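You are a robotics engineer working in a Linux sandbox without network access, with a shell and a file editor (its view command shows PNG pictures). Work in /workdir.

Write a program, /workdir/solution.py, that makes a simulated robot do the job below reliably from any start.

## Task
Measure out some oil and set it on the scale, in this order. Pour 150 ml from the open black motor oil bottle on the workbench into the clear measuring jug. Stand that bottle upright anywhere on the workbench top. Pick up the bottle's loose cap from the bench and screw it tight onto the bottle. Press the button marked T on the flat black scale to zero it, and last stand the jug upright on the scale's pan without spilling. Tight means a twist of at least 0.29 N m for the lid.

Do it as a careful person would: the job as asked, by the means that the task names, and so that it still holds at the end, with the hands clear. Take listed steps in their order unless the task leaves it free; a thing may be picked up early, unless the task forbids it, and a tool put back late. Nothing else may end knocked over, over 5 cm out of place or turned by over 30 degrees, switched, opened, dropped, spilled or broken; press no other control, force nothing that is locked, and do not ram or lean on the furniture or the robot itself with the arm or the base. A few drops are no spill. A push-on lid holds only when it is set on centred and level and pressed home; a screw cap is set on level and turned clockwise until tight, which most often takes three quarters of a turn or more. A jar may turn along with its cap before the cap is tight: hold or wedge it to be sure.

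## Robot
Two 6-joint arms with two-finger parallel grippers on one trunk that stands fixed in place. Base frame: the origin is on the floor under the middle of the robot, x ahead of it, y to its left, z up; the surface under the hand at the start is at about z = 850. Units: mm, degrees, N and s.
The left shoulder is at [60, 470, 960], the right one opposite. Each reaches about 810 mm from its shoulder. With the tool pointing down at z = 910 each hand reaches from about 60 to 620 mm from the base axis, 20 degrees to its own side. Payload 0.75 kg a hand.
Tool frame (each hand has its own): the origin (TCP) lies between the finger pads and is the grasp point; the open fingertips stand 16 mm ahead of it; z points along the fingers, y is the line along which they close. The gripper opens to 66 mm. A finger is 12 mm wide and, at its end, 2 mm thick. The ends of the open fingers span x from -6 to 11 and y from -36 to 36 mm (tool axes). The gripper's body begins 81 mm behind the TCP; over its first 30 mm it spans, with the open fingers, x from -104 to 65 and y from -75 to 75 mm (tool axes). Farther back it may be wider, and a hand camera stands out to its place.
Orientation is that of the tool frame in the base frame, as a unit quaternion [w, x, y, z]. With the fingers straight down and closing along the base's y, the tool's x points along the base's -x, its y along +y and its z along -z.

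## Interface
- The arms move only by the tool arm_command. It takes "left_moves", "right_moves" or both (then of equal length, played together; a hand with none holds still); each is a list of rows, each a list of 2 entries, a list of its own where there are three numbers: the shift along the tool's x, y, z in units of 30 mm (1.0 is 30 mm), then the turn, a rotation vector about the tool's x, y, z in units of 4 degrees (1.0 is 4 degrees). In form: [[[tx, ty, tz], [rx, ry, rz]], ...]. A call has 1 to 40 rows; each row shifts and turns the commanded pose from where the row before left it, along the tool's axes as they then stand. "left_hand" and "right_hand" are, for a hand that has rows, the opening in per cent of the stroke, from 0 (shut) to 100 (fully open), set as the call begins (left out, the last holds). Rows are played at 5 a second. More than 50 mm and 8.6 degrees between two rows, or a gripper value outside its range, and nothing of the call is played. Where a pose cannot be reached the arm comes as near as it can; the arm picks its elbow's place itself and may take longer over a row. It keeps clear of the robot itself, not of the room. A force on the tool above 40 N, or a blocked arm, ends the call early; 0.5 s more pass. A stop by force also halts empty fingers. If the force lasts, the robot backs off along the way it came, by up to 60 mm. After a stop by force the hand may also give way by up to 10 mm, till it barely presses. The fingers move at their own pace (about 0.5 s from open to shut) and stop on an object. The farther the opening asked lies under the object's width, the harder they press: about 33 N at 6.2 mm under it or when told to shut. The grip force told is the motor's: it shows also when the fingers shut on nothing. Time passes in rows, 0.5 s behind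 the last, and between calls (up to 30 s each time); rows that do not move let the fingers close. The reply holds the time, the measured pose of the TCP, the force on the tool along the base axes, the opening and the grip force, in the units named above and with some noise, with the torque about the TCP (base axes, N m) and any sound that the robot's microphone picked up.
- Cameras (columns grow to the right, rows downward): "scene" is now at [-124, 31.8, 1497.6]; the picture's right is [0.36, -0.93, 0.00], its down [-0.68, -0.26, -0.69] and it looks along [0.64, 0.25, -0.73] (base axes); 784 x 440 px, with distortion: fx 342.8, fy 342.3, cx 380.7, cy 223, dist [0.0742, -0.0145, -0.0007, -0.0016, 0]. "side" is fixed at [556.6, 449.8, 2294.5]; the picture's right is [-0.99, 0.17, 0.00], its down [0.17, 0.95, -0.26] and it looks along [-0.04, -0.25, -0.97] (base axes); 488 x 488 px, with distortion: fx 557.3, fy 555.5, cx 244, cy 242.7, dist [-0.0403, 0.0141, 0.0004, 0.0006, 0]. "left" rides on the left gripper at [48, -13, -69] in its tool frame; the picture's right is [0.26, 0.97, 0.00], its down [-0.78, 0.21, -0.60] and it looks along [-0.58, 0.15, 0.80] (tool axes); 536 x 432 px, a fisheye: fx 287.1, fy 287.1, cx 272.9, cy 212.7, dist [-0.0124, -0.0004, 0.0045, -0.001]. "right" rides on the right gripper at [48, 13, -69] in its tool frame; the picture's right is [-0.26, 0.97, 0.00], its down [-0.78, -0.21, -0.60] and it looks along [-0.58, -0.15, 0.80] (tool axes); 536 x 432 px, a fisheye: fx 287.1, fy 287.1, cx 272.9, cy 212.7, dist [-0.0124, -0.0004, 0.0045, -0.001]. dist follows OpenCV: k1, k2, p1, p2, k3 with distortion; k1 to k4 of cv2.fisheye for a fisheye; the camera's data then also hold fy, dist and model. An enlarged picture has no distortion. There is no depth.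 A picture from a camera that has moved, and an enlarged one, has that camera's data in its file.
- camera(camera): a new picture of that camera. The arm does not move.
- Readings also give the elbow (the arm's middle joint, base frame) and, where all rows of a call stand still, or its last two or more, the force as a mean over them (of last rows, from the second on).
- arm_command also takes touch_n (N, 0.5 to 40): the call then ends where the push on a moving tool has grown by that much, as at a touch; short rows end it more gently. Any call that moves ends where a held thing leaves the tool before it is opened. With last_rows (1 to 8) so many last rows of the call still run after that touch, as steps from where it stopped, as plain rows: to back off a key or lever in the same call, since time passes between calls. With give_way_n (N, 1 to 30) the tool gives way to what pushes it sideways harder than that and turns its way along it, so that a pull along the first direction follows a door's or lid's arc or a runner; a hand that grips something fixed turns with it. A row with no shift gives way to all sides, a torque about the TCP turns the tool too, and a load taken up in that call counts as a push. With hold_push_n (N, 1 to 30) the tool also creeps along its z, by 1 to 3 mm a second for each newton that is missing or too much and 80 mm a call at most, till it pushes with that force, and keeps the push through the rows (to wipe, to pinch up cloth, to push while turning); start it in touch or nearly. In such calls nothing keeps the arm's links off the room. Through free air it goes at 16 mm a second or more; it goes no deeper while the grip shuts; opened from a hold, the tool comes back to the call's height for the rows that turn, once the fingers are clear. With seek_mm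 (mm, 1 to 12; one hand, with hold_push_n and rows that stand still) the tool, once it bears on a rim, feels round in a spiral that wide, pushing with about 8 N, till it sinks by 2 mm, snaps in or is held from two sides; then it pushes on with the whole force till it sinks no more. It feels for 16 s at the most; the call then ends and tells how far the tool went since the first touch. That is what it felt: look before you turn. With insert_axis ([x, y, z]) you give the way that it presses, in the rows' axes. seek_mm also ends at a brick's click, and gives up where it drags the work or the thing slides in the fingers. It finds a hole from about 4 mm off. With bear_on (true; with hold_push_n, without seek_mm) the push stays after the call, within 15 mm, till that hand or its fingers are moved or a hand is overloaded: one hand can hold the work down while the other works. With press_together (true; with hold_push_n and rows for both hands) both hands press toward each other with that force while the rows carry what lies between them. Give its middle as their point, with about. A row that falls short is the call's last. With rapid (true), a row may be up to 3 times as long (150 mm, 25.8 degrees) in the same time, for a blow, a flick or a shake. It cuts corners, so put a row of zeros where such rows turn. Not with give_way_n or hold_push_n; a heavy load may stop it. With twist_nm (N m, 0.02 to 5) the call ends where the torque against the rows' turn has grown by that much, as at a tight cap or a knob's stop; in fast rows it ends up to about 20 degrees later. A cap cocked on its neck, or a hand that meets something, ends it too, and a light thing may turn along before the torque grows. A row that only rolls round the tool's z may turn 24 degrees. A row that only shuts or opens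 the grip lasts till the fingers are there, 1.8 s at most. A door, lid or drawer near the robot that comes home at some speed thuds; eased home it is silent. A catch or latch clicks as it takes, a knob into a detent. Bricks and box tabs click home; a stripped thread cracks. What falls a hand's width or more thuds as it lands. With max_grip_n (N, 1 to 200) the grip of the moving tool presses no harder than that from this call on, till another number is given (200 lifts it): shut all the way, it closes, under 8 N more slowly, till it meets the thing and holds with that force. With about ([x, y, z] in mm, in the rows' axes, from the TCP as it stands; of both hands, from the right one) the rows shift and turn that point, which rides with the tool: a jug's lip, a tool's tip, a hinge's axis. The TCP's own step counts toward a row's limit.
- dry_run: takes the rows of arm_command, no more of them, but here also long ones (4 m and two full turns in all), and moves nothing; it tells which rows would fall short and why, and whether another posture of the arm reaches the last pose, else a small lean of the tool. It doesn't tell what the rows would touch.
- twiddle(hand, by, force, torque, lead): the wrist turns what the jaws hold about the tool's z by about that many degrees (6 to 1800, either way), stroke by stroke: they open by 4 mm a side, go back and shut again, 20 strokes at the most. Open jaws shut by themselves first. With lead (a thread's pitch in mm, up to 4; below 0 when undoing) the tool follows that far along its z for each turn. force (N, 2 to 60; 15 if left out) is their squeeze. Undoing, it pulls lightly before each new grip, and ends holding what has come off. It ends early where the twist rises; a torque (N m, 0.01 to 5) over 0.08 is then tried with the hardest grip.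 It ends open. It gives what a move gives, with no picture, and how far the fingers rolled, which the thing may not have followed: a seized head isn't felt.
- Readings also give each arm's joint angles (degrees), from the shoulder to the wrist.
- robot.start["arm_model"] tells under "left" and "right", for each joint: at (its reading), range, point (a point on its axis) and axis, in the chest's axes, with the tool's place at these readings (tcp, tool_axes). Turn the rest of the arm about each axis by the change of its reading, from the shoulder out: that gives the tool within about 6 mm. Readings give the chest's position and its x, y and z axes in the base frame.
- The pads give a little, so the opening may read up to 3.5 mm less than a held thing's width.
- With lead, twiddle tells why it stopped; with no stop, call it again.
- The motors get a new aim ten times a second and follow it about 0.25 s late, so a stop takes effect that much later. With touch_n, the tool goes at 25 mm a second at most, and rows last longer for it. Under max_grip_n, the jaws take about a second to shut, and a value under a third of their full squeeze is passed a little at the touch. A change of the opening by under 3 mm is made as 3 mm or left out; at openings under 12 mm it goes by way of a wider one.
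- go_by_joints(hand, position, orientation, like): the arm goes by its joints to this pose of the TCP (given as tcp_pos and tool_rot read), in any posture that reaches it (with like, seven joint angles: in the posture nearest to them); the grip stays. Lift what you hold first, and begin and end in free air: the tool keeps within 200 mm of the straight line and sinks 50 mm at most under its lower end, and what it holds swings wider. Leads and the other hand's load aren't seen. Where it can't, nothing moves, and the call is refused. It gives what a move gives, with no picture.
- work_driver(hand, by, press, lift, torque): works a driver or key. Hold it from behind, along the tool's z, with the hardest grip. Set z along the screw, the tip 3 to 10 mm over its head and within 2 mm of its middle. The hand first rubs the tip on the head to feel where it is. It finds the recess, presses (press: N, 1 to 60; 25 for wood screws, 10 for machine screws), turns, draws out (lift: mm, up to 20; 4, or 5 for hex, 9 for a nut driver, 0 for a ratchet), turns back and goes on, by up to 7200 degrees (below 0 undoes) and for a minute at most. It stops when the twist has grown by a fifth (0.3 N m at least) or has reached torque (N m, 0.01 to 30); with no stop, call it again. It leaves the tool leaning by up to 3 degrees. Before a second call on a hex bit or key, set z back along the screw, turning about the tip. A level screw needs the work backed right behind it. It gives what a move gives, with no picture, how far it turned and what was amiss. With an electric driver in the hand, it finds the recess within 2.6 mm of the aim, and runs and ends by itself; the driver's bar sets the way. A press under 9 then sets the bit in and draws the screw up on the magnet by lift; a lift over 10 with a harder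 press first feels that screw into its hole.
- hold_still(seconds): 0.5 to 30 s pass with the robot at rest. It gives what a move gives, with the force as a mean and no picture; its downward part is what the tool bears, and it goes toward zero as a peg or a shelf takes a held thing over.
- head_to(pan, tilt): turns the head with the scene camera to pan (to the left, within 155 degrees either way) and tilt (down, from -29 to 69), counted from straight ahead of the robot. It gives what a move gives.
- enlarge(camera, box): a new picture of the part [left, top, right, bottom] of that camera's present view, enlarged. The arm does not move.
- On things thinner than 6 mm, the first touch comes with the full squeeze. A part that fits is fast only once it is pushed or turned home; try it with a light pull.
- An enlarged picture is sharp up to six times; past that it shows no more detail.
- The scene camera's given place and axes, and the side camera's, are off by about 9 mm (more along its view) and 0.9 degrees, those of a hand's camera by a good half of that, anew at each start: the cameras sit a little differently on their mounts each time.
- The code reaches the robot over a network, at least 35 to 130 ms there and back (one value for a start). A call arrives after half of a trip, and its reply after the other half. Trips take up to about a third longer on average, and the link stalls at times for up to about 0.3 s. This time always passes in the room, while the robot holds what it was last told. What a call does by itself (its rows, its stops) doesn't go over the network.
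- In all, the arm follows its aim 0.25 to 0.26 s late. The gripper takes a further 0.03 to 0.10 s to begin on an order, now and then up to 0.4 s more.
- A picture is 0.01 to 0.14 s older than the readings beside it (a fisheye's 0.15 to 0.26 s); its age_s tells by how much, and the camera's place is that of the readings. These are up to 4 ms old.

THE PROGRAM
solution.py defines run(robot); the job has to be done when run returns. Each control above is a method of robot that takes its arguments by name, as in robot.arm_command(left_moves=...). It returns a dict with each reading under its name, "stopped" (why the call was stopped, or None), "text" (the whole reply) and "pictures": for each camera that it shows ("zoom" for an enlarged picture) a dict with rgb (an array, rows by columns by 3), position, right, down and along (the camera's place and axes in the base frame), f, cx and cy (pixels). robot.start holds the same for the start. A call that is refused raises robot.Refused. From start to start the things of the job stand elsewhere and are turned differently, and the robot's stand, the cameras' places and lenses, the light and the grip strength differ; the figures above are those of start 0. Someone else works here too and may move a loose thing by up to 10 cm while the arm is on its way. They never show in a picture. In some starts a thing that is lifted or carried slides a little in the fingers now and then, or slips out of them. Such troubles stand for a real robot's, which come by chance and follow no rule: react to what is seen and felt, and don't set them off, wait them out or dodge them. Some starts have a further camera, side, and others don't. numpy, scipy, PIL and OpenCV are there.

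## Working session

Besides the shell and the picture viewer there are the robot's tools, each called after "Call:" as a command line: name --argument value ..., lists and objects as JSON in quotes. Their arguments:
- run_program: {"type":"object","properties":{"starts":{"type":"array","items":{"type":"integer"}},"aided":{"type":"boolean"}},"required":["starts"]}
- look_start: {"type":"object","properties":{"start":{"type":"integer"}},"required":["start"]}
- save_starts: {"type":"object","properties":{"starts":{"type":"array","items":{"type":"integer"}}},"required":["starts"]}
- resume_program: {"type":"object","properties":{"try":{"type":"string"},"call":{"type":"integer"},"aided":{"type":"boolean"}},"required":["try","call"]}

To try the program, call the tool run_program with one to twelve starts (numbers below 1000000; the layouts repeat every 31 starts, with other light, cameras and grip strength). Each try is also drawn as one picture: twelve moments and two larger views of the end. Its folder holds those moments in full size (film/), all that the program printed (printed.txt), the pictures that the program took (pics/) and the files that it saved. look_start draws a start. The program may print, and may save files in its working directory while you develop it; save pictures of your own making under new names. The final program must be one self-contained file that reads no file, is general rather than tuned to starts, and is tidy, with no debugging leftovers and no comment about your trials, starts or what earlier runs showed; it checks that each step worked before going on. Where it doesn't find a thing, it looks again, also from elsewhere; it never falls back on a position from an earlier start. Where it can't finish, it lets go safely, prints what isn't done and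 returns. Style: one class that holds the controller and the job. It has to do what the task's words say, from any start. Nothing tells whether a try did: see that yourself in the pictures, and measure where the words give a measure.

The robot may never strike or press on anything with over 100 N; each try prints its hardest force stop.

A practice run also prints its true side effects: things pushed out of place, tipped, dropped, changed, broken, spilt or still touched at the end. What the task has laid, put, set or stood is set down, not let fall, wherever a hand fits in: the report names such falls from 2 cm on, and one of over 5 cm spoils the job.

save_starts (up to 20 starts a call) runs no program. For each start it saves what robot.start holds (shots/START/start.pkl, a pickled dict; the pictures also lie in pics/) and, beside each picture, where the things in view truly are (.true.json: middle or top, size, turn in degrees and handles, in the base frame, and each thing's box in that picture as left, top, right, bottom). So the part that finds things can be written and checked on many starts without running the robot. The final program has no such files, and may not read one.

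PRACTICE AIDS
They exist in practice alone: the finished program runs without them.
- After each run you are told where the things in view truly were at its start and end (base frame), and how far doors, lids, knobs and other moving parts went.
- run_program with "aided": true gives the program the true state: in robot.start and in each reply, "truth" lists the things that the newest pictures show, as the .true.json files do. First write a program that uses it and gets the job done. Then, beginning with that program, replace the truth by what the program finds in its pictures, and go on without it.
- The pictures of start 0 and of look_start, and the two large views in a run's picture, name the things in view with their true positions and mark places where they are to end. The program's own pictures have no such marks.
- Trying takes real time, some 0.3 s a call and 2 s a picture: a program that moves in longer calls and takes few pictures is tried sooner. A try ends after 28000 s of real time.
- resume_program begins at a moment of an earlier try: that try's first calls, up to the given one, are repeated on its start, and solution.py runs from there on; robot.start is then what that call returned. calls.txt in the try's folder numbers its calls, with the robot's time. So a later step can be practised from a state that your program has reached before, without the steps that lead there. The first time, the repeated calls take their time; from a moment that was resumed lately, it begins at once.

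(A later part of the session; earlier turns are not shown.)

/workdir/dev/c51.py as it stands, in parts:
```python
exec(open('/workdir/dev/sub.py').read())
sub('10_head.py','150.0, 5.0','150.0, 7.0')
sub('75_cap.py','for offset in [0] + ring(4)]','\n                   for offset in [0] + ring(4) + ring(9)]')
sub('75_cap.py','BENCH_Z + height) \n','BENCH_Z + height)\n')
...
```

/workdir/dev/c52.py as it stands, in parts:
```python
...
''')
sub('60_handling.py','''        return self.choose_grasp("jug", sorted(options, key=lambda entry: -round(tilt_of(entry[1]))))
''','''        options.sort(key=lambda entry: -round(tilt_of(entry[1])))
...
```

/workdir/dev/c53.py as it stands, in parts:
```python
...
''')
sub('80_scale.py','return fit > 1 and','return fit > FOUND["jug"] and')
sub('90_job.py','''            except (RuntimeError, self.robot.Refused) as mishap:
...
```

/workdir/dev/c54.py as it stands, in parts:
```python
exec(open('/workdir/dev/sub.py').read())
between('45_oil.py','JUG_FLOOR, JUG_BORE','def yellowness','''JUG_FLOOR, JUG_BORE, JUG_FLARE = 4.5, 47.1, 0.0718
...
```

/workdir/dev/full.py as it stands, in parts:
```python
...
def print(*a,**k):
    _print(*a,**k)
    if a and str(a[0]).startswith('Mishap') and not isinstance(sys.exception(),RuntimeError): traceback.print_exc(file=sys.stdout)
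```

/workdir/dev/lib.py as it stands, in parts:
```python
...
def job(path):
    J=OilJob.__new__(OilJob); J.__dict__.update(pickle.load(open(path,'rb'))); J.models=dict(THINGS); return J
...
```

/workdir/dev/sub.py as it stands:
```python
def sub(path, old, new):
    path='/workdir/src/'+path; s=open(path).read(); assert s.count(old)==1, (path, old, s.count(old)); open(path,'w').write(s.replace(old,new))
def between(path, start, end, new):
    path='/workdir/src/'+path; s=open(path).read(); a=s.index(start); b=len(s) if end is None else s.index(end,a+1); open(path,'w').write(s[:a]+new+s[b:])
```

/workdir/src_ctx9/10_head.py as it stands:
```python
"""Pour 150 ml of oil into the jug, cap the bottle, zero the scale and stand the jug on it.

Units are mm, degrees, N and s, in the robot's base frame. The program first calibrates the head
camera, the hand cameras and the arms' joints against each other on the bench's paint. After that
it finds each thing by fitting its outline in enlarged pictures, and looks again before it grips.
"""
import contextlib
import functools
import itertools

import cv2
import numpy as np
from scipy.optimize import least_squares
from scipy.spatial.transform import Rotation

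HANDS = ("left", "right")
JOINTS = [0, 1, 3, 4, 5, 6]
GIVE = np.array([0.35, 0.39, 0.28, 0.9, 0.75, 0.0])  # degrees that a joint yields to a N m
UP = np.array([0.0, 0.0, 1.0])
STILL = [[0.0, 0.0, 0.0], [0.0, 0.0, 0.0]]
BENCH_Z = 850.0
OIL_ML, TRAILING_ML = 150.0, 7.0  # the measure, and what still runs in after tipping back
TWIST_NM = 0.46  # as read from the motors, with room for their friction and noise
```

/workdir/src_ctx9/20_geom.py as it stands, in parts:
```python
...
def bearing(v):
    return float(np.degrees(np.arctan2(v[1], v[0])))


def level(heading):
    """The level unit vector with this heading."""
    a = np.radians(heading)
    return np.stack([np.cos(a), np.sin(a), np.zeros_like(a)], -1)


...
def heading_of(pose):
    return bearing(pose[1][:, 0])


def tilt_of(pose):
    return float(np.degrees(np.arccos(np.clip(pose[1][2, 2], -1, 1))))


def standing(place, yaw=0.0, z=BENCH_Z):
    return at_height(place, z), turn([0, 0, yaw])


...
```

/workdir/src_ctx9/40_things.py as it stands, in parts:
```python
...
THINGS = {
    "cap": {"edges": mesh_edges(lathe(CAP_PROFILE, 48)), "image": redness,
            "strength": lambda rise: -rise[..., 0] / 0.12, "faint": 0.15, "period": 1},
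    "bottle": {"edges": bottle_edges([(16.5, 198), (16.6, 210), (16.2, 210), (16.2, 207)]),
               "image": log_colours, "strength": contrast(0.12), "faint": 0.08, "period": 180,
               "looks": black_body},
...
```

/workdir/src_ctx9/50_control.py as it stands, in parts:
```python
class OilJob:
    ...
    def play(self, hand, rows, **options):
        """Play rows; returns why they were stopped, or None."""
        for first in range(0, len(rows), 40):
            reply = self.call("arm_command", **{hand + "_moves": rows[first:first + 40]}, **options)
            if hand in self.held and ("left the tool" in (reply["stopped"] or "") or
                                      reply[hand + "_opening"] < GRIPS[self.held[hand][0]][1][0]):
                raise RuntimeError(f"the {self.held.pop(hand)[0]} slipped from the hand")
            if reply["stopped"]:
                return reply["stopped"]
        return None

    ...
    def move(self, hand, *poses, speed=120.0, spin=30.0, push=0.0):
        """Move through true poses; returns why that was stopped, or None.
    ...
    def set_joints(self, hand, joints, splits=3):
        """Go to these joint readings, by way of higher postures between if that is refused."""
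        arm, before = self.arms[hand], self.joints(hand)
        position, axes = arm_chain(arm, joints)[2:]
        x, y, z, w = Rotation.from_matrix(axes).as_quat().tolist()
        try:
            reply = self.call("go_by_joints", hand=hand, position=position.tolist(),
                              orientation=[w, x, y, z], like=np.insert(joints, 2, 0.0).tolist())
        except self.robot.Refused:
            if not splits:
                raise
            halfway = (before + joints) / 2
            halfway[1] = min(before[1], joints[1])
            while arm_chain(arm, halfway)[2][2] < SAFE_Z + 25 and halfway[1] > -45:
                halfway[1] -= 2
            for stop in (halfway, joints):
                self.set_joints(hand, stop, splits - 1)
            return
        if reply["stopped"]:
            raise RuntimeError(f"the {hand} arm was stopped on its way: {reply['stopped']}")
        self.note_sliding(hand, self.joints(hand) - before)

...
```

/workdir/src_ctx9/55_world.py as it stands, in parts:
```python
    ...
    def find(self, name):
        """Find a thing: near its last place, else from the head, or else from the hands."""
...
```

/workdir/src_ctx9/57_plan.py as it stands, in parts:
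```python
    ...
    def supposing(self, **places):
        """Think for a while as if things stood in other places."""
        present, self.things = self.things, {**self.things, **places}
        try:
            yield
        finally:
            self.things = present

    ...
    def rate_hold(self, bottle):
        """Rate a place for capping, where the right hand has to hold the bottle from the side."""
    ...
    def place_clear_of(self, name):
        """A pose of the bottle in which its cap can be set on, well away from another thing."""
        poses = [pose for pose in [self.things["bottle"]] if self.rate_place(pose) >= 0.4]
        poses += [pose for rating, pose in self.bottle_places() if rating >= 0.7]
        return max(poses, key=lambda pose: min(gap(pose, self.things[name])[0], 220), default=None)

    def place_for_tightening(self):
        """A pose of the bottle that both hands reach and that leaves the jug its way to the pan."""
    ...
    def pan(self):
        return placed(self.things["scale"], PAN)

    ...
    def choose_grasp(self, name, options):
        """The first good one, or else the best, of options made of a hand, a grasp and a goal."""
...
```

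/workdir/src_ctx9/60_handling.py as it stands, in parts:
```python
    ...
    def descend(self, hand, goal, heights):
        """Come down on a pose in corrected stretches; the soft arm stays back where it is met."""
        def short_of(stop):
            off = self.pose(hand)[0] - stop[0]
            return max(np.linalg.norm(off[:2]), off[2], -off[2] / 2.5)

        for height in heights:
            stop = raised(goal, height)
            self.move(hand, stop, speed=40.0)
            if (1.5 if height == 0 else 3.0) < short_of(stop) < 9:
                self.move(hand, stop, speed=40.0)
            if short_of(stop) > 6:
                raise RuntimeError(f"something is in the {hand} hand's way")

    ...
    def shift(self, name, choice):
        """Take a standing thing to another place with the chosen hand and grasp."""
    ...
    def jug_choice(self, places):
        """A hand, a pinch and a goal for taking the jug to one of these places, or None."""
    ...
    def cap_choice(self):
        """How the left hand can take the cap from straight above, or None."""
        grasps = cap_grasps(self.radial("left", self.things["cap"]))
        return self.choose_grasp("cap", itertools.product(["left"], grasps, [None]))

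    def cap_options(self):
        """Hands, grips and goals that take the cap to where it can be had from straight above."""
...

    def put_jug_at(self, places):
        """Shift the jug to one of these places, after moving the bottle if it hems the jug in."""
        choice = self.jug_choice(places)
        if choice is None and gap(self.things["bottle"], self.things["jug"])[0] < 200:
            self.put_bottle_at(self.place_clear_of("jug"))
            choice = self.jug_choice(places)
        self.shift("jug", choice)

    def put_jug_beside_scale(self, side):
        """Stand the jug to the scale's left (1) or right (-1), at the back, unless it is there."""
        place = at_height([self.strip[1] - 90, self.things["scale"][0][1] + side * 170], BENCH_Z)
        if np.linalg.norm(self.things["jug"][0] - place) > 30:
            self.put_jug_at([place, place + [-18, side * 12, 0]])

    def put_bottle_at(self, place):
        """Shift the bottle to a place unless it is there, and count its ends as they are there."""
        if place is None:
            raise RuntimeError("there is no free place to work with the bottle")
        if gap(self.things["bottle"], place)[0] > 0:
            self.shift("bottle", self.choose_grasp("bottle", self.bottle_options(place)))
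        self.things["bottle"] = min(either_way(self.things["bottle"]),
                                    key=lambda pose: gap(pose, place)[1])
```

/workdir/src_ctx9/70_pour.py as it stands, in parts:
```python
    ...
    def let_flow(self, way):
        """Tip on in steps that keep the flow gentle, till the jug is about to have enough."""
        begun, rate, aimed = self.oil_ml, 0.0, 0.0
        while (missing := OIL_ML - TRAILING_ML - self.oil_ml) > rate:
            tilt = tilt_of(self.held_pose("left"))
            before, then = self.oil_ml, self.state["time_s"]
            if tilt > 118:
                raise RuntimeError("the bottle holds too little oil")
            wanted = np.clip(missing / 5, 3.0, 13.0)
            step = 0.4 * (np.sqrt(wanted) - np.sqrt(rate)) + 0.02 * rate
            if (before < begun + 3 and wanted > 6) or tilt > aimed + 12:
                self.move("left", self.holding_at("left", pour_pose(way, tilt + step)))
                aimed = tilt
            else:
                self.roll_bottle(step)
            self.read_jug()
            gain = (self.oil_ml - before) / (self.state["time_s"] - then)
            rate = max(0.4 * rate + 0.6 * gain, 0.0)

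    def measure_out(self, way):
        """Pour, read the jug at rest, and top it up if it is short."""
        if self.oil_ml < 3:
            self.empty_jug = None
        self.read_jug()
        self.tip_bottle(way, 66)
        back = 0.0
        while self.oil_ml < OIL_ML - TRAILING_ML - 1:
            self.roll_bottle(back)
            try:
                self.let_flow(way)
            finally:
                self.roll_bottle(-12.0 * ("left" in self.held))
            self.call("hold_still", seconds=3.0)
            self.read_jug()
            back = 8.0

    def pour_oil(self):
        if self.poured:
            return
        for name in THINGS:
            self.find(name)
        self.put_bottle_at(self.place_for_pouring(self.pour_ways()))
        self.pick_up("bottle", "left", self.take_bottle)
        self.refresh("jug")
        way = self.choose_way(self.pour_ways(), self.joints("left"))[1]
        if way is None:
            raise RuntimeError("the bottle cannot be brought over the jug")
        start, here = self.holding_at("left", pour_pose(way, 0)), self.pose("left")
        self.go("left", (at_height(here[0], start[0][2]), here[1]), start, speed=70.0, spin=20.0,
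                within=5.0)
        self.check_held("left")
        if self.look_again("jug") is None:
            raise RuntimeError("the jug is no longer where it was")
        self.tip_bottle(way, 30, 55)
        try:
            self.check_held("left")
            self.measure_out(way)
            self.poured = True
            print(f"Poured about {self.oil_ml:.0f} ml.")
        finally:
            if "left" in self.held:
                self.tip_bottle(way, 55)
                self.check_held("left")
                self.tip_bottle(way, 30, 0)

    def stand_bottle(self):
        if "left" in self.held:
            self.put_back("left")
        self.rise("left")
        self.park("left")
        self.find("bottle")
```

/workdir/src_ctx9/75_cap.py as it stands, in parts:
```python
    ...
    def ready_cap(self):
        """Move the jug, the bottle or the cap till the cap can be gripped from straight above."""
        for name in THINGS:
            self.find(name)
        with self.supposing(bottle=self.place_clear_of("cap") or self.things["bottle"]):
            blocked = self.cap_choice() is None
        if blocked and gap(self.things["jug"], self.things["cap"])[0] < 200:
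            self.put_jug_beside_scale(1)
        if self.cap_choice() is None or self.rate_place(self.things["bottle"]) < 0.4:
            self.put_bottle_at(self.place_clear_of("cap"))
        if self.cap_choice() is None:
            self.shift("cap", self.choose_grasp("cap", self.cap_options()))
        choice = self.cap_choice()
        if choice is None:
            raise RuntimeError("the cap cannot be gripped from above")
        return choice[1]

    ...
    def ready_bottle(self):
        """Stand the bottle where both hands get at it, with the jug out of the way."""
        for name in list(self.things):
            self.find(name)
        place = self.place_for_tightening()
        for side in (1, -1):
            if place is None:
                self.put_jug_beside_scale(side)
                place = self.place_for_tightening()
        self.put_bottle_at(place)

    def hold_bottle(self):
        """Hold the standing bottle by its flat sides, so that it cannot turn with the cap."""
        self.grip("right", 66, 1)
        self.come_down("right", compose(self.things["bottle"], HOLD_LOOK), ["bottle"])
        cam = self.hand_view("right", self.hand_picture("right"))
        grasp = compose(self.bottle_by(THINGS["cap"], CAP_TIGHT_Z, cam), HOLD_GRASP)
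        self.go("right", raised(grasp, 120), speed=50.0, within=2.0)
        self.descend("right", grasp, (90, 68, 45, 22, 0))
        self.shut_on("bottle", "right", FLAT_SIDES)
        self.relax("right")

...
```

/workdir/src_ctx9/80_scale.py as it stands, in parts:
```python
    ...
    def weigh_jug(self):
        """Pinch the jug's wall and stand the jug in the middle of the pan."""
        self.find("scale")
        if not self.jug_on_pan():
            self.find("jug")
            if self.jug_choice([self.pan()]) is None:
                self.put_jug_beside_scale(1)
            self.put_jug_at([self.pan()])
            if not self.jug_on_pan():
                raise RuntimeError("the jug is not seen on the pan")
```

```bash
cd /workdir && grep -n -E "Mishap|===|> (put_|ready|start_cap|hold)" runs/038_start185/out.txt | cut -c1-260; grep -n -E "Mishap|===|> (put_|ready|start_cap|hold)" runs/038_start171/out.txt | cut -c1-260
```

```text
1:=== STEP prepare t 0.0 real 0
24:=== END prepare True {'mot': ([432.0, 358.0, 961.0], -47.0, 0), 'mea': ([456.0, 3.0, 922.0], 29.0, 0), 'par': ([500.0, -190.0, 859.0], -90.0, 0), 'lid': ([450.0, 170.0, 861.0], -90.0, 0)}
25:=== BELIEF {}
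27:=== STEP pour_oil t 105.0 real 242
82:   > put_bottle_at ('DONE', {'mot': ([467.0, 306.0, 961.0], -23.0, 0), 'mea': ([456.0, 3.0, 922.0], 29.0, 0), 'lid': ([450.0, 170.0, 861.0], -90.0, 0)})
187:=== END pour_oil True {'mot': ([570.0, 151.0, 998.0], -38.0, 3), 'mea': ([456.0, 3.0, 922.0], 29.0, 0), 'par': ([500.0, -190.0, 859.0], -90.0, 0), 'lid': ([450.0, 170.0, 861.0], -90.0, 0)}
188:=== BELIEF {'cap': ([449.8, 168.6, 850.0], 0), 'bottle': ([466.6, 304.8, 850.0], -23), 'jug': ([445.0, -3.2, 850.0], 28), 'scale': ([499.3, -189.1, 850.0], 0)}
190:=== STEP stand_bottle t 242.8 real 1099
209:=== END stand_bottle True {'mot': ([465.0, 305.0, 961.0], -23.0, 0), 'mea': ([456.0, 3.0, 922.0], 29.0, 0), 'par': ([500.0, -190.0, 859.0], -90.0, 0), 'lid': ([450.0, 170.0, 861.0], -90.0, 0)}
210:=== BELIEF {'cap': ([449.8, 168.6, 850.0], 0), 'bottle': ([464.4, 303.1, 850.0], -21), 'jug': ([445.4, -3.3, 850.0], 29), 'scale': ([499.3, -189.1, 850.0], 0)}
212:=== STEP tighten_cap t 262.2 real 1129
263:   > start_cap ('DONE', {'mot': ([472.0, 307.0, 961.0], -34.0, 0), 'mea': ([456.0, 3.0, 922.0], 29.0, 0), 'lid': ([472.0, 307.0, 1067.0], -94.0, 0)})
301:   > put_bottle_at ('DONE', {'mot': ([445.0, 208.0, 961.0], 48.0, 0), 'mea': ([456.0, 3.0, 922.0], 29.0, 0), 'lid': ([445.0, 208.0, 1067.0], -14.0, 0)})
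302:   > ready_bottle ('DONE', {'mot': ([445.0, 208.0, 961.0], 48.0, 0), 'mea': ([456.0, 3.0, 922.0], 29.0, 0), 'lid': ([445.0, 208.0, 1067.0], -14.0, 0)})
317:Mishap: something is in the right hand's way.
330:   > start_cap ('DONE', {'mot': ([445.0, 208.0, 961.0], 48.0, 0), 'mea': ([456.0, 3.0, 922.0], 29.0, 0), 'lid': ([445.0, 208.0, 1067.0], -14.0, 0)})
337:   > put_bottle_at ('DONE', {'mot': ([445.0, 208.0, 961.0], 48.0, 0), 'mea': ([456.0, 3.0, 922.0], 29.0, 0), 'lid': ([445.0, 208.0, 1067.0], -14.0, 0)})
338:   > ready_bottle ('DONE', {'mot': ([445.0, 208.0, 961.0], 48.0, 0), 'mea': ([456.0, 3.0, 922.0], 29.0, 0), 'lid': ([445.0, 208.0, 1067.0], -14.0, 0)})
349:Mishap: something is in the right hand's way.
362:   > start_cap ('DONE', {'mot': ([445.0, 208.0, 961.0], 48.0, 0), 'mea': ([456.0, 3.0, 922.0], 29.0, 0), 'lid': ([445.0, 208.0, 1067.0], -14.0, 0)})
369:   > put_bottle_at ('DONE', {'mot': ([445.0, 208.0, 961.0], 48.0, 0), 'mea': ([456.0, 3.0, 922.0], 29.0, 0), 'lid': ([445.0, 208.0, 1067.0], -14.0, 0)})
370:   > ready_bottle ('DONE', {'mot': ([445.0, 208.0, 961.0], 48.0, 0), 'mea': ([456.0, 3.0, 922.0], 29.0, 0), 'lid': ([445.0, 208.0, 1067.0], -14.0, 0)})
386:   > hold_bottle ('DONE', {'mot': ([445.0, 209.0, 962.0], 48.0, 0), 'mea': ([456.0, 3.0, 922.0], 29.0, 0), 'lid': ([445.0, 209.0, 1067.0], -14.0, 0)})
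417:=== END tighten_cap True {'mot': ([444.0, 209.0, 961.0], 48.0, 0), 'mea': ([456.0, 3.0, 922.0], 29.0, 0), 'par': ([500.0, -190.0, 859.0], -90.0, 0), 'lid': ([444.0, 209.0, 1066.0], -104.0, 0)}
418:=== BELIEF {'bottle': ([443.1, 207.0, 850.0], 45), 'jug': ([441.7, -4.6, 850.0], 29), 'scale': ([499.3, -189.1, 850.0], 0)}
420:=== STEP zero_scale t 490.8 real 1395
437:=== END zero_scale True {'mot': ([444.0, 209.0, 961.0], 48.0, 0), 'mea': ([456.0, 3.0, 922.0], 29.0, 0), 'par': ([500.0, -190.0, 859.0], -90.0, 0), 'lid': ([444.0, 209.0, 1066.0], -104.0, 0)}
438:=== BELIEF {'bottle': ([443.1, 207.0, 850.0], 45), 'jug': ([441.7, -4.5, 850.0], 29), 'scale': ([499.8, -187.8, 850.0], 1)}
440:=== STEP weigh_jug t 511.8 real 1412
481:   > put_jug_at ('DONE', {'mot': ([444.0, 209.0, 961.0], 48.0, 0), 'mea': ([534.0, -186.0, 940.0], 9.0, 0), 'lid': ([444.0, 209.0, 1066.0], -104.0, 0)})
483:=== END weigh_jug True {'mot': ([444.0, 209.0, 961.0], 48.0, 0), 'mea': ([534.0, -186.0, 940.0], 9.0, 0), 'par': ([500.0, -190.0, 859.0], -90.0, 0), 'lid': ([444.0, 209.0, 1066.0], -104.0, 0)}
484:=== BELIEF {'bottle': ([442.9, 206.9, 850.0], 45), 'jug': ([517.4, -187.4, 868.0], 10), 'scale': ([499.3, -189.1, 850.0], 0)}
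1:=== STEP prepare t 0.0 real 0
24:=== END prepare True {'mot': ([410.0, 492.0, 961.0], -141.0, 0), 'mea': ([322.0, 157.0, 922.0], 155.0, 0), 'par': ([350.0, -40.0, 859.0], -90.0, 0), 'lid': ([300.0, 320.0, 861.0], -90.0, 0)}
25:=== BELIEF {}
27:=== STEP pour_oil t 97.1 real 198
81:   > put_bottle_at ('DONE', {'mot': ([424.0, 251.0, 961.0], 138.0, 0), 'mea': ([322.0, 157.0, 922.0], 155.0, 0), 'lid': ([300.0, 320.0, 861.0], -90.0, 0)})
171:=== END pour_oil True {'mot': ([462.0, 302.0, 1054.0], 140.0, 1), 'mea': ([322.0, 157.0, 922.0], 155.0, 0), 'par': ([350.0, -40.0, 859.0], -90.0, 0), 'lid': ([300.0, 320.0, 861.0], -90.0, 0)}
172:=== BELIEF {'cap': ([295.9, 321.5, 850.0], 0), 'bottle': ([419.6, 253.6, 850.0], -40), 'jug': ([330.5, 153.9, 850.0], 154), 'scale': ([348.2, -36.9, 850.0], 0)}
174:=== STEP stand_bottle t 224.9 real 989
193:=== END stand_bottle True {'mot': ([423.0, 250.0, 961.0], 139.0, 0), 'mea': ([322.0, 157.0, 922.0], 155.0, 0), 'par': ([350.0, -40.0, 859.0], -90.0, 0), 'lid': ([300.0, 320.0, 861.0], -90.0, 0)}
194:=== BELIEF {'cap': ([296.0, 321.6, 850.0], 0), 'bottle': ([418.7, 252.4, 850.0], -40), 'jug': ([330.6, 153.3, 850.0], 154), 'scale': ([348.2, -36.8, 850.0], 0)}
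196:=== STEP tighten_cap t 242.9 real 1028
242:   > start_cap ('DONE', {'mot': ([426.0, 250.0, 961.0], 136.0, 0), 'mea': ([322.0, 157.0, 922.0], 155.0, 0), 'lid': ([426.0, 250.0, 1067.0], 110.0, 0)})
284:   > put_jug_at ('DONE', {'mot': ([426.0, 250.0, 961.0], 136.0, 0), 'mea': ([392.0, 135.0, 922.0], 162.0, 0), 'lid': ([426.0, 250.0, 1067.0], 110.0, 0)})
315:   > put_bottle_at ('DONE', {'mot': ([433.0, 624.0, 961.0], -148.0, 0), 'mea': ([392.0, 135.0, 922.0], 162.0, 0), 'lid': ([433.0, 624.0, 1067.0], -174.0, 0)})
316:Mishap: the jug is out of reach.
327:   > start_cap ('DONE', {'mot': ([433.0, 624.0, 961.0], -148.0, 0), 'mea': ([392.0, 135.0, 922.0], 162.0, 0), 'lid': ([433.0, 624.0, 1067.0], -174.0, 0)})
334:Mishap: the jug is out of reach.
345:   > start_cap ('DONE', {'mot': ([433.0, 624.0, 961.0], -148.0, 0), 'mea': ([392.0, 135.0, 922.0], 162.0, 0), 'lid': ([433.0, 624.0, 1067.0], -174.0, 0)})
352:Mishap: the jug is out of reach.
363:   > start_cap ('DONE', {'mot': ([433.0, 624.0, 961.0], -148.0, 0), 'mea': ([392.0, 135.0, 922.0], 162.0, 0), 'lid': ([433.0, 624.0, 1067.0], -174.0, 0)})
370:Mishap: the jug is out of reach.
377:=== END tighten_cap False {'mot': ([433.0, 624.0, 961.0], -148.0, 0), 'mea': ([392.0, 135.0, 922.0], 162.0, 0), 'par': ([350.0, -40.0, 859.0], -90.0, 0), 'lid': ([433.0, 624.0, 1067.0], -174.0, 0)}
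378:=== BELIEF {'bottle': ([426.9, 624.9, 850.0], 35), 'jug': ([401.5, 133.1, 850.0], 162), 'scale': ([348.2, -36.9, 850.0], 0)}
```

```bash
cd /workdir && sed -n 302,392p runs/038_start185/out.txt | sed -e "s/arm_command //; s/go_by_joints/gbj/; s/  */ /g; s/'//g" | grep -v refit | cut -c1-200
```

```text
 > ready_bottle (DONE, {mot: ([445.0, 208.0, 961.0], 48.0, 0), mea: ([456.0, 3.0, 922.0], 29.0, 0), lid: ([445.0, 208.0, 1067.0], -14.0, 0)})
#303 t=358.8 r n=1 {right_hand: 100.0} p=[ 273.4 -618.7 1193.4] q=[-35.1 -12.2 76.4 0. 116.7 -0.1] F=[0.1, -1.1, -0.2] M=[0.01, 0.01, -0.03] o=65.9 g=0.1
#304 t=362.4 gbj r n=0 p=[ 392.5 153.8 1132.5] q=[ 68.1 34.6 62.2 77.4 -22.6 -76.5] F=[-7.3, -18.4, -0.6] M=[-0.07, 0.04, 0.35] o=65.9 g=0.1
#305 t=363.5 r n=2 p=[ 390.1 154.9 1095.5] q=[ 68.6 36.4 66.9 62.9 -26. -60.2] F=[2.2, 2.9, 4.7] M=[-0.12, 0.17, 0.27] o=65.9 g=0.1
 ~ part [5, 5, 2] n=13 [ 445.7 209.3 1055.1] 1.12
#308 t=366.6 r n=6 p=[ 430. 192.6 1087.6] q=[ 66.2 50.1 43.1 83.1 -20.7 -82.6] F=[-9.6, -18.8, 4.4] M=[0.03, -0.09, -0.32] o=65.9 g=0.0
#309 t=367.6 r n=1 p=[ 431.3 194.8 1094.2] q=[ 66.2 51.1 40.7 84.7 -20.7 -84.7] F=[-4.6, -9.9, 3.3] M=[0.05, 0.08, -0.17] o=65.9 g=0.0
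#310 t=368.4 r n=1 p=[ 430.4 195.8 1089. ] q=[ 66.2 51.1 41.4 84.2 -20.4 -83.8] F=[7.8, 18.7, -7.1] M=[-0.02, -0.08, -0.29] o=65.9 g=0.1
#311 t=369.4 r n=1 p=[ 430.6 194.2 1077.1] q=[ 66.2 51. 43.1 83.1 -20.7 -83. ] F=[12.0, 22.8, -8.0] M=[0.0, 0.11, 0.37] o=65.9 g=0.1
#312 t=370.4 r n=2 p=[ 430.6 192.9 1084.1] q=[ 66.2 50.4 43.1 83.6 -20.7 -83.2] F=[0.3, 0.3, -7.0] M=[0.0, -0.05, -0.18] o=65.9 g=0.0
#313 t=371.2 r n=1 p=[ 431.1 192.6 1089.9] q=[ 66.2 50.4 42.6 82.5 -20.9 -82.3] F=[-6.8, -17.9, 5.4] M=[0.03, 0.14, 0.28] o=65.9 g=0.0
#314 t=372.6 r n=4 p=[ 430. 191.7 1059. ] q=[ 66.1 50.8 47.6 69.5 -22. -68. ] F=[1.7, 3.0, 4.6] M=[-0.05, 0.14, 0.3] o=65.9 g=0.1
#315 t=373.8 r n=3 p=[ 429.8 193.4 1031.4] q=[ 66.1 52.4 49.2 64.5 -22.5 -62.8] F=[1.8, 2.8, 4.5] M=[-0.1, 0.19, 0.29] o=65.9 g=0.0
#316 t=375.0 r n=3 p=[ 431. 193.3 1006.6] q=[ 66.1 54.4 50.5 57.9 -24.5 -55.8] F=[0.6, 0.7, 4.7] M=[-0.08, 0.21, 0.26] o=65.9 g=0.2
#317 t=376.0 r n=2 p=[ 430. 192.1 1023.3] q=[ 66.1 53.1 50.8 55.8 -24.8 -53.2] F=[12.5, 23.6, -7.1] M=[-0.08, 0.03, 0.25] o=65.9 g=0.0
Mishap: something is in the right hands way.
#318 t=377.2 l n=3 p=[ 277. 621.6 1194. ] q=[-35.7 -10.6 74.8 0.7 118.2 -0.9] F=[4.2, 2.8, 2.0] M=[0.1, -0.1, 0.03] o=65.9 g=0.0
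#319 t=378.6 l n=4 {left_hand: 100.0} p=[ 276.9 621.6 1194. ] q=[-35.7 -10.6 74.8 0.7 118.2 -0.9] F=[4.6, 2.3, 1.5] M=[0.12, -0.09, 0.07] o=65.9 g=0.0
#320 t=379.4 gbj l n=0 p=[ 276.9 621.6 1194.1] q=[-35.7 -10.6 74.8 0.7 118.2 -0.9] F=[4.5, 1.8, 1.7] M=[0.12, -0.09, 0.08] o=65.9 g=0.0
#321 t=380.6 r n=3 p=[ 432.6 190.3 1025.6] q=[ 65.9 52.9 50.6 56.8 -24.8 -54.4] F=[-8.4, -14.6, 1.3] M=[-0.14, 0.09, 0.2] o=65.9 g=0.1
#322 t=382.0 r n=4 {right_hand: 100.0} p=[ 432.8 190.3 1026. ] q=[ 65.9 53. 50.6 56.8 -24.8 -54.4] F=[-6.6, -12.5, 1.8] M=[-0.09, 0.02, 0.23] o=65.9 g=0.0
#323 t=383.4 r n=4 p=[ 434.5 190.5 1058.1] q=[ 65.7 51.4 47.7 63.9 -22.6 -62.5] F=[-0.3, -0.2, -7.4] M=[0.09, -0.16, -0.24] o=65.9 g=0.0
#324 t=385.5 r n=6 p=[ 434.4 189.6 1143.9] q=[ 65.8 51. 31.7 106.5 -21.7 -107.6] F=[-3.6, -14.1, 2.7] M=[0.09, -0.11, 0.29] o=65.9 g=0.1
#325 t=389.0 gbj r n=0 p=[ 279.6 -622.2 1193.9] q=[-35. -10.4 74.6 0.2 117.4 -0.7] F=[10.6, -6.9, 9.5] M=[-0.1, -0.27, 0.08] o=65.9 g=0.1
 > find bottle [443.9 206.4 850. ] 45.3
 ~ part [1, 1, 8] n=3 [ 443.8 206.4 1055.4] 1.58
 > cap_on_neck 205.35464997065355
 > start_cap (DONE, {mot: ([445.0, 208.0, 961.0], 48.0, 0), mea: ([456.0, 3.0, 922.0], 29.0, 0), lid: ([445.0, 208.0, 1067.0], -14.0, 0)})
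 > find bottle [443.9 206.4 850. ] 45.3
 > find jug [441.7 -4.6 850. ] 29.2
 > find scale [ 499.3 -189.1 850. ] 0.0
 > put_bottle_at (DONE, {mot: ([445.0, 208.0, 961.0], 48.0, 0), mea: ([456.0, 3.0, 922.0], 29.0, 0), lid: ([445.0, 208.0, 1067.0], -14.0, 0)})
 > ready_bottle (DONE, {mot: ([445.0, 208.0, 961.0], 48.0, 0), mea: ([456.0, 3.0, 922.0], 29.0, 0), lid: ([445.0, 208.0, 1067.0], -14.0, 0)})
#334 t=394.3 r n=1 {right_hand: 100.0} p=[ 278.4 -622.4 1193.5] q=[-35.2 -10.5 74.8 0.2 117.5 -0.7] F=[7.9, -4.7, 6.4] M=[-0.07, -0.14, 0.05] o=65.9 g=0.0
#335 t=397.9 gbj r n=0 p=[ 391.8 153.8 1132.6] q=[ 68.2 34.6 62.3 77.1 -22.8 -76. ] F=[-7.4, -19.1, -0.1] M=[-0.05, -0.01, 0.33] o=65.9 g=0.1
#336 t=398.9 r n=2 p=[ 389.7 153.4 1095. ] q=[ 68.4 35.9 67.8 61.7 -25.8 -59.4] F=[1.9, 3.0, 4.7] M=[-0.09, 0.21, 0.26] o=65.9 g=0.1
 ~ part [5, 5, 2] n=13 [ 443.9 208. 1057.1] 1.19
#339 t=402.0 r n=6 p=[ 430.5 193.7 1087.4] q=[ 66.2 50.6 42.4 83.3 -20.9 -82.7] F=[-9.6, -18.5, 3.0] M=[0.01, -0.1, -0.31] o=65.9 g=0.2
#340 t=403.2 r n=1 p=[ 428.3 192.1 1097.4] q=[ 66.2 49.5 43.1 81.9 -20.5 -81.8] F=[10.6, 20.2, -5.9] M=[-0.02, 0.11, 0.33] o=65.9 g=0.0
#341 t=404.0 r n=1 p=[ 429.3 192.1 1087.8] q=[ 66.2 49.8 43.6 82.9 -20.8 -82.3] F=[-3.6, -8.9, 3.9] M=[-0.03, -0.03, 0.3] o=65.9 g=0.0
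#342 t=404.8 r n=1 p=[ 427.5 192.8 1086.4] q=[ 66.4 49.9 44.1 80.8 -21.1 -80.1] F=[11.2, 22.8, -6.3] M=[0.01, 0.09, 0.32] o=65.9 g=0.1
#343 t=405.6 r n=1 p=[ 427.4 192.9 1089.3] q=[ 66.3 49.6 43.9 82. -20.3 -81.8] F=[-1.0, 1.0, -6.8] M=[0.0, -0.08, -0.3] o=65.9 g=0.1
#344 t=407.0 r n=4 p=[ 429. 191.5 1079.6] q=[ 66.2 50.1 46.2 70.5 -21.9 -69.2] F=[2.8, 3.0, 4.0] M=[-0.05, 0.12, 0.31] o=65.9 g=0.1
Mishap: something is in the right hands way.
#345 t=408.2 l n=3 p=[ 275.8 620.3 1195. ] q=[-35.7 -10.9 74.8 1. 118.3 -0.9] F=[7.6, 3.0, 7.4] M=[-0.13, 0.38, 0.03] o=65.9 g=0.0
#346 t=409.6 l n=4 {left_hand: 100.0} p=[ 275.8 620.3 1195. ] q=[-35.7 -10.9 74.8 1. 118.3 -0.9] F=[7.3, 2.7, 7.5] M=[-0.11, 0.35, 0.06] o=65.9 g=0.0
#347 t=410.4 gbj l n=0 p=[ 275.7 620.3 1195. ] q=[-35.7 -10.9 74.8 1. 118.2 -0.9] F=[3.9, 1.7, 3.8] M=[-0.01, 0.02, 0.06] o=65.9 g=0.1
#348 t=411.6 r n=3 p=[ 429.5 191.2 1078.3] q=[ 66.2 50.2 46.4 69.5 -22.2 -68. ] F=[2.7, 7.1, -6.6] M=[0.0, -0.01, 0.01] o=65.9 g=0.1
#349 t=413.0 r n=4 {right_hand: 100.0} p=[ 429.3 191.3 1079.2] q=[ 66.2 50.1 46.3 69.5 -22.2 -68. ] F=[3.2, 7.8, -6.0] M=[-0.01, -0.1, 0.01] o=65.9 g=0.0
#350 t=414.4 r n=4 p=[ 429.1 189.1 1120.8] q=[ 66.2 49. 41.6 79.4 -21.4 -79. ] F=[-0.3, -0.4, -5.8] M=[0.03, -0.08, -0.33] o=65.9 g=0.1
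#351 t=415.4 r n=2 p=[ 427.4 187.7 1166.2] q=[ 66.2 49.3 32.3 102.1 -21.1 -103.4] F=[-6.1, -18.9, 2.7] M=[0.03, -0.08, 0.29] o=65.9 g=0.0
#352 t=419.0 gbj r n=0 p=[ 279. -622.7 1193.6] q=[-35.2 -10.6 74.8 0.3 117.1 -0.7] F=[10.1, -7.2, 10.3] M=[-0.09, -0.31, 0.07] o=65.9 g=0.0
 > find bottle [443.9 206.4 850. ] 45.3
 ~ part [1, 1, 8] n=3 [ 443.8 206.4 1055.4] 1.59
 > cap_on_neck 205.38833668491316
 > start_cap (DONE, {mot: ([445.0, 208.0, 961.0], 48.0, 0), mea: ([456.0, 3.0, 922.0], 29.0, 0), lid: ([445.0, 208.0, 1067.0], -14.0, 0)})
 > find bottle [443.9 206.4 850. ] 45.3
 > find jug [441.7 -4.6 850. ] 29.2
 > find scale [ 499.3 -189.1 850. ] -0.0
 > put_bottle_at (DONE, {mot: ([445.0, 208.0, 961.0], 48.0, 0), mea: ([456.0, 3.0, 922.0], 29.0, 0), lid: ([445.0, 208.0, 1067.0], -14.0, 0)})
 > ready_bottle (DONE, {mot: ([445.0, 208.0, 961.0], 48.0, 0), mea: ([456.0, 3.0, 922.0], 29.0, 0), lid: ([445.0, 208.0, 1067.0], -14.0, 0)})
#361 t=424.0 r n=1 {right_hand: 100.0} p=[ 278.2 -622.4 1193.1] q=[-35.3 -10.7 75. 0.3 117.2 -0.7] F=[8.4, -5.0, 7.2] M=[-0.08, -0.26, 0.05] o=65.9 g=0.1
#362 t=427.5 gbj r n=0 p=[ 392.5 153.4 1132.9] q=[ 68.1 34.5 62.2 77.9 -22.7 -76.9] F=[-5.4, -15.5, 2.0] M=[-0.04, 0.13, 0.26] o=65.9 g=0.0
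#363 t=428.5 r n=2 p=[ 392. 154.7 1096.8] q=[ 68.3 36.4 66.6 62.9 -25.4 -60.4] F=[1.1, 2.6, 5.7] M=[-0.06, 0.15, 0.24] o=65.9 g=0.0
 ~ part [5, 5, 2] n=13 [ 444.5 208.5 1054.8] 1.16
#366 t=431.7 r n=6 p=[ 426.4 193. 1084.4] q=[ 66.5 49.7 44.6 80.9 -20.9 -80.1] F=[-9.8, -18.7, 3.4] M=[0.01, -0.1, -0.27] o=65.9 g=0.1
#367 t=432.5 r n=1 p=[ 430. 193. 1090.6] q=[ 66.1 50.3 42.9 81.3 -20.6 -80.9] F=[-9.5, -18.3, 2.7] M=[-0.01, -0.09, -0.33] o=65.9 g=0.2
#368 t=434.1 r n=4 p=[ 431.5 191.8 1055.2] q=[ 66.2 51.3 47.3 70.1 -22.3 -69. ] F=[-2.8, -8.4, 3.3] M=[-0.09, 0.04, 0.31] o=65.9 g=0.0
#369 t=435.3 r n=3 p=[ 427.6 194.3 1040.5] q=[ 66.4 52.1 48.7 64.6 -23. -62.8] F=[3.0, 2.5, 5.0] M=[-0.11, 0.15, 0.29] o=65.9 g=0.0
#370 t=436.7 r n=4 p=[ 428. 193.3 1016. ] q=[ 66.4 53.5 50.7 57.7 -24.8 -55.2] F=[1.4, 3.6, 5.7] M=[-0.12, 0.21, 0.27] o=65.9 g=0.0
#371 t=438.1 r n=4 p=[431.6 190.6 990. ] q=[ 66. 55.3 52.3 51.5 -26.5 -48.4] F=[1.7, 4.3, 3.9] M=[-0.14, 0.22, 0.19] o=65.9 g=0.1
#372 t=439.1 r n=1 p=[429.6 192.7 990.7] q=[ 66.3 55.5 51.7 53.2 -26.3 -50.1] F=[-8.6, -14.7, 4.1] M=[0.19, -0.07, -0.26] o=65.9 g=0.1
#373 t=440.4 r n=3 p=[429.4 193.8 975.7] q=[ 66.3 57.1 51.9 49.3 -27.7 -46.2] F=[-0.4, -0.1, 4.7] M=[-0.16, 0.24, 0.22] o=65.9 g=0.1
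#374 t=441.2 r n=1 p=[428.8 192.7 970.5] q=[ 66.3 57.4 52.5 48.2 -28.2 -44.8] F=[0.5, 1.0, 3.6] M=[0.12, -0.26, -0.16] o=65.9 g=0.1
#375 t=443.2 r n=6 {right_hand: 0.0} p=[429.5 192.3 970. ] q=[ 66.2 57.4 52.7 47.3 -28.4 -43.7] F=[-0.7, -3.1, 5.6] M=[-0.15, 0.34, 0.23] o=56.7 g=32.8
#376 t=444.4 r n=3 p=[429.8 192.3 970.1] q=[ 66.1 57.3 52.5 48.3 -28. -44.5] F=[-4.5, -6.6, -2.1] M=[0.4, -0.31, -0.14] o=56.7 g=32.7
 > hold_bottle (DONE, {mot: ([445.0, 209.0, 962.0], 48.0, 0), mea: ([456.0, 3.0, 922.0], 29.0, 0), lid: ([445.0, 209.0, 1067.0], -14.0, 0)})
#378 t=445.2 l n=1 {left_hand: 100.0} p=[ 275.2 620. 1195.7] q=[-35.8 -11.1 74.9 1. 118.2 -1. ] F=[1.6, 0.3, 1.1] M=[-0.04, 0.02, 0.0] o=65.9 g=0.0
#379 t=448.1 gbj l n=0 p=[ 410.2 231.2 1140.2] q=[ 33.7 18.3 49. 0.9 114.4 158.8] F=[-16.6, 12.1, -12.2] M=[0.16, 0.31, -0.04] o=65.9 g=0.2
#380 t=449.1 l n=2 p=[ 444.7 205.4 1121.2] q=[ 33.9 29.3 35.1 0.9 117. 159.2] F=[-21.8, 15.3, -15.5] M=[-0.26, -0.28, -0.05] o=65.9 g=0.1
 ~ part [5, 5, 2] n=13 [ 446.4 206.7 1056.5] 1.35
#383 t=451.6 l n=3 p=[ 446.3 205.5 1094.7] q=[ 33.8 25.9 46. 1. 109.3 159.5] F=[23.7, -17.3, 13.2] M=[0.29, 0.29, 0.01] o=65.9 g=0.0
#384 t=452.6 l n=2 p=[ 445.2 206.6 1085.3] q=[ 33.7 24.5 50.3 1.1 106.3 159.4] F=[24.2, -16.2, 12.5] M=[0.29, 0.29, 0.08] o=65.9 g=0.0
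```

```bash
cd /workdir && cat dev/p2.py; ls runs/038_start171; cat > dev/p20.py <<'EOF'
exec(open('/workdir/dev/lib.py').read())
ring=lambda r: list(r*level(np.arange(0,360,60)))
J=job('/workdir/runs/038_start171/stand_bottle.pkl')
print(J.strip,[(f[0][0],f[1]) for f in J.fixtures])
del J.things['cap']; J.things['bottle']=standing([421,252],-44)
def places():
    left, right = (J.arms[hand]["shoulder"] for hand in HANDS)
    spots = [left + level(angle) * reach for reach in (440, 455, 468, 415, 390, 365) for angle in range(-66, -24, 2)]
    poses = [standing(spot, bearing(spot - right) + askew) for askew in (0, 15, -15, 30, -30, 45) for spot in spots]
    t0=time.time(); rated=sorted([(J.rate_hold(p),p) for p in poses],key=lambda e:-e[0]); print('t',time.time()-t0)
    for r,p in rated[:8]:
        with J.supposing(bottle=p):
            t0=time.time(); c=J.jug_choice([J.pan()]); print(round(r,2),p[0][:2],round(heading_of(p)),c and (c[0],round(180-tilt_of(c[1]))),round(time.time()-t0,1))
for jug in (J.things['jug'],standing([401.5,133.1],162),standing([330,400],200),standing([400,-210],100)):
    J.things['jug']=jug; print('jug',jug[0]); places()
EOF
OMP_NUM_THREADS=1 python3 dev/p20.py
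```

```text
exec(open('dev/lib.py').read())
import json
src=open('src/50_control.py').read()+open('src/55_world.py').read()+open('src/57_plan.py').read(); exec(src)
J=job('runs/013_start3/cal.pkl'); h='left'; arm=J.arms[h]
def layout(n):
    T={}
    for f in glob.glob(f'shots/{n}/pics/*.true.json'):
        j=json.load(open(f)); 
        for t in (j['things'] if isinstance(j,dict) else j): T[t['name']]=t
    return T
if __name__=='__main__':
    T=layout(0); print(T)
def setup(n):
    T=layout(n); c=np.array(T['parts scale pan']['top'])-[68,-360,7]; jy=T['measuring jug']['yaw']
    J.things={'cap':standing(c),'bottle':standing(T['motor oil bottle']['centre'],T['motor oil bottle']['yaw']),
      'jug':standing(np.array(T['measuring jug']['centre'])-14*level(jy),jy),'scale':standing(c+[50,-360,0],0)}
    back=c[0]+192; J.strip=(back-265,back)
    J.fixtures=[(standing([back, 0]), (15, 900, 2000, 0, 75, 0)),(standing([back, 0]), (150, 900, 2000, 0, 450, 0)),
       (standing([c[0]+46,c[1]+507]), (-170, 5, 200, 0, 22, 0)),(standing([c[0]+46,c[1]+507]), (-330, 5, 175, 0, 95, 0))]
    return T
calls.txt
film
film.png
log.pkl
out.txt
pics
pour_oil.pkl
prepare.pkl
printed.txt
solution.py
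stand_bottle.pkl
tighten_cap.pkl
(225.0, 490.0) [(array([490.,   0., 850.]), (15, 900, 2000, 0, 75, 0)), (array([490.,   0., 850.]), (150, 900, 2000, 0, 450, 0)), (array([340., 830., 850.]), (-170, 5, 200, 0, 22, 0)), (array([340., 830., 850.]), (-330, 5, 175, 0, 95, 0))]
jug [330.6  153.33 850.  ]
t 0.7190346717834473
0.25 [445.96 228.99] 76 ('left', 20) 1.3
0.0 [441.15 250.1 ] 62 ('left', 20) 1.2
0.0 [448.6  263.53] 62 ('left', 20) 1.4
0.0 [455.57 277.22] 62 ('left', 20) 1.5
0.0 [437.31 215.67] 61 ('left', 20) 2.0
0.0 [454.14 242.6 ] 61 ('left', 20) 1.3
0.0 [438.72 195.02] 60 ('left', 20) 1.9
0.0 [448.09 208.4 ] 60 ('left', 20) 1.3
jug [401.5 133.1 850. ]
t 0.7579216957092285
0.0 [441.15 250.1 ] 62 ('left', 20) 1.5
0.0 [448.6  263.53] 62 ('left', 20) 1.5
0.0 [455.57 277.22] 62 ('left', 20) 1.6
0.0 [454.14 242.6 ] 61 ('left', 20) 1.6
0.0 [419.5 262.6] 64 ('left', 20) 1.5
0.0 [426.52 275.27] 64 ('left', 20) 1.5
0.0 [433.1  288.18] 64 ('left', 20) 1.5
0.0 [266.77 139.36] 71 ('left', 20) 1.8
jug [330. 400. 850.]
t 4.761829376220703
2.49 [310.79 171.34] 39 ('left', 42) 7.6
2.46 [337.79 161.69] 36 ('left', 42) 7.6
2.43 [284.82 182.48] 101 ('left', 42) 6.1
2.29 [365.75 153.59] 34 ('left', 42) 7.7
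2.28 [321.06 180.27] 98 ('left', 42) 7.5
2.28 [321.06 180.27] 38 ('left', 42) 7.7
2.27 [294.72 190.49] 100 ('left', 42) 7.5
2.27 [310.79 171.34] 99 ('left', 42) 7.6
jug [ 400. -210.  850.]
t 4.773888826370239
2.49 [310.79 171.34] 39 ('right', 4) 0.3
2.46 [337.79 161.69] 36 ('right', 4) 0.3
2.43 [284.82 182.48] 101 ('right', 4) 0.3
2.29 [365.75 153.59] 34 ('right', 4) 0.3
2.28 [321.06 180.27] 38 ('right', 4) 0.3
2.27 [294.72 190.49] 100 ('right', 4) 0.3
2.23 [348.38 171.57] 36 ('right', 4) 0.3
2.18 [326.86 152.19] 37 ('right', 4) 0.3
```

```bash
cd /workdir && cat > /tmp/ed.py <<'EOF'
exec(open('/workdir/dev/sub.py').read())
sub('10_head.py','OIL_ML, TRAILING_ML = 150.0, 7.0','OIL_ML, TRAILING_ML = 150.0, 12.0')
sub('70_pour.py','''        begun, rate, aimed = self.oil_ml, 0.0, 0.0
        while (missing := OIL_ML - TRAILING_ML - self.oil_ml) > rate:
''','''        begun, rate, aimed = self.oil_ml, 0.0, 0.0
        while (missing := max(OIL_ML - TRAILING_ML, begun + 3) - self.oil_ml) > rate:
''')
sub('70_pour.py','''        while self.oil_ml < OIL_ML - TRAILING_ML - 1:''','''        while self.oil_ml < OIL_ML - 7:''')
sub('60_handling.py','''            self.move(hand, stop, speed=40.0)
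            if (1.5 if height == 0 else 3.0) < short_of(stop) < 9:
                self.move(hand, stop, speed=40.0)
            if short_of(stop) > 6:
                raise''','''            for within in (3.5 if height else 1.5, 6, 6, 6):
                self.move(hand, stop, speed=40.0)
                if short_of(stop) < within:
                    break
            else:
                raise''')
between('60_handling.py','    def put_jug_at(self, places):','    def put_bottle_at(self, place):','''    def rearrangements(self):
        """Other poses of the bottle and the jug that the hands can bring about, simplest first."""
        for bottle in filter(None, (self.things["bottle"], self.place_clear_of("jug"))):
            yield bottle, self.things["jug"]
            for aside, inset in itertools.product((-170, 170, 440, 520, 360), (100, 190)):
                place = [self.strip[1] - inset, self.things["scale"][0][1] + aside, BENCH_Z]
                with self.supposing(bottle=bottle):
                    choice = self.jug_choice([np.array(place)])
                if choice is not None:
                    yield bottle, choice[2]

    def make_way_for(self, plan):
        """Give a plan's result, after moving the bottle or the jug if it has none as they stand."""
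        result = plan()
        if result is not None:
            return result
        for bottle, jug in itertools.islice(self.rearrangements(), 1, None):
            with self.supposing(bottle=bottle, jug=jug):
                helps = plan() is not None
            if helps:
                self.put_bottle_at(bottle)
                if jug is not self.things["jug"]:
                    self.shift("jug", self.jug_choice([jug[0]]))
                return plan()
        return None

''')
between('75_cap.py','        for name in THINGS:\n            self.find(name)\n        with self.supposing(bottle','        if self.cap_choice() is None or self.rate_place','''        def some_grip():
            with self.supposing(bottle=self.place_clear_of("cap") or self.things["bottle"]):
                return self.cap_choice() or self.choose_grasp("cap", self.cap_options())

        for name in THINGS:
            self.find(name)
        self.make_way_for(some_grip)
''')
between('75_cap.py','        place = self.place_for_tightening()\n        for side','    def hold_bottle','''        self.put_bottle_at(self.make_way_for(self.place_for_tightening))

''')
sub('80_scale.py','''            if self.jug_choice([self.pan()]) is None:
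                self.put_jug_beside_scale(1)
            self.put_jug_at([self.pan()])
''','''            self.shift("jug", self.make_way_for(lambda: self.jug_choice([self.pan()])))
''')
EOF
python3 /tmp/ed.py; grep -n "jug_choice(\[" src/*.py; cat dev/p15.py dev/p16.py 2>/dev/null | head -40; ls dev/p*.py
```

```text
src/57_plan.py:159:                if self.rate_hold(pose) >= 0.65 and self.jug_choice([self.pan()]) is not None:
src/60_handling.py:205:                    choice = self.jug_choice([np.array(place)])
src/60_handling.py:220:                    self.shift("jug", self.jug_choice([jug[0]]))
src/80_scale.py:39:            self.shift("jug", self.make_way_for(lambda: self.jug_choice([self.pan()])))
exec(open('dev/p14.py').read())
ims=[]
for n in map(int,sys.argv[1:]):
    setup(n); J.ready_bottle(J.pour_ways()); P=J.place_for_capping()
    hj=J.hinders('jug',P)
    if hj: J.shift('jug',J.options_aside())
    im=np.full((450,1100,3),255,np.uint8); px=lambda p:(int(650-p[1]),int(680-p[0]))
    for x in J.strip: cv2.line(im,px([x,700]),px([x,-500]),(0,0,255))
    for nm,pose in list(J.things.items())+[('bottle',P)]:
        for p in placed(pose,thing_points(nm)): cv2.circle(im,px(p),1,(0,0,0) if pose is not P else (255,128,0),-1)
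    cnt=0
    for g in map(standing,J.free_spots('cap',45)):
        if g[0][1]<-100: continue
        with J.supposing(cap=g,bottle=P,holder=P):
            a=J.rate_place(P)>=min(1,J.rate_place(P,['cap'])); b=J.cap_choice() is not None
        c=b and J.choose_grasp('cap',[(h,gr,g) for h in HANDS for gr in cap_grasps(J.radial(h,J.things['cap']),(0,30,45))]) is not None
        cv2.circle(im,px(g[0]),5,(0,200,0) if a and c else (0,0,255) if a and b else (255,0,255) if b else (255,0,0),-1)
    cv2.putText(im,f'{n} {P[0][:2].round()} {heading_of(P):.0f} jug {hj}',(10,20),0,0.6,(0,0,0)); ims.append(im)
sheet(ims,2,scale=0.7)
exec(open('dev/p14.py').read())
ims=[]
for n in map(int,sys.argv[1:]):
    setup(n); P=J.place_for_capping()
    im=np.full((420,1000,3),255,np.uint8); px=lambda p:(int(650-p[1]),int(700-p[0]))
    for x in J.strip: cv2.line(im,px([x,700]),px([x,-500]),(0,0,255))
    for nm,pose in list(J.things.items())+[('bottle',P)]:
        for p in placed(pose,thing_points(nm)): cv2.circle(im,px(p),1,(0,0,0) if pose is not P else (255,128,0),-1)
    for pose,s in J.fixtures[2:]:
        cv2.rectangle(im,px(pose[0]+[s[0],s[2],0]),px(pose[0]+[s[1],-s[2],0]),(255,0,0))
    r=max(J.rate_grasp('cap','left',g,[J.things['cap']],50) for g in cap_grasps(J.radial('left',J.things['cap']),(0,30,45)))
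    cv2.putText(im,f'{n} {P[0][:2].round()} {heading_of(P):.0f} cap {r:.1f}',(10,20),0,0.8,(0,0,0)); ims.append(im)
sheet(ims,3,scale=0.52)
dev/p1.py
dev/p10.py
dev/p11.py
dev/p12.py
dev/p13.py
dev/p14.py
dev/p15.py
dev/p16.py
dev/p2.py
dev/p20.py
dev/p3.py
dev/p4.py
dev/p5.py
dev/p6.py
dev/p7.py
dev/p8.py
dev/p9.py
```

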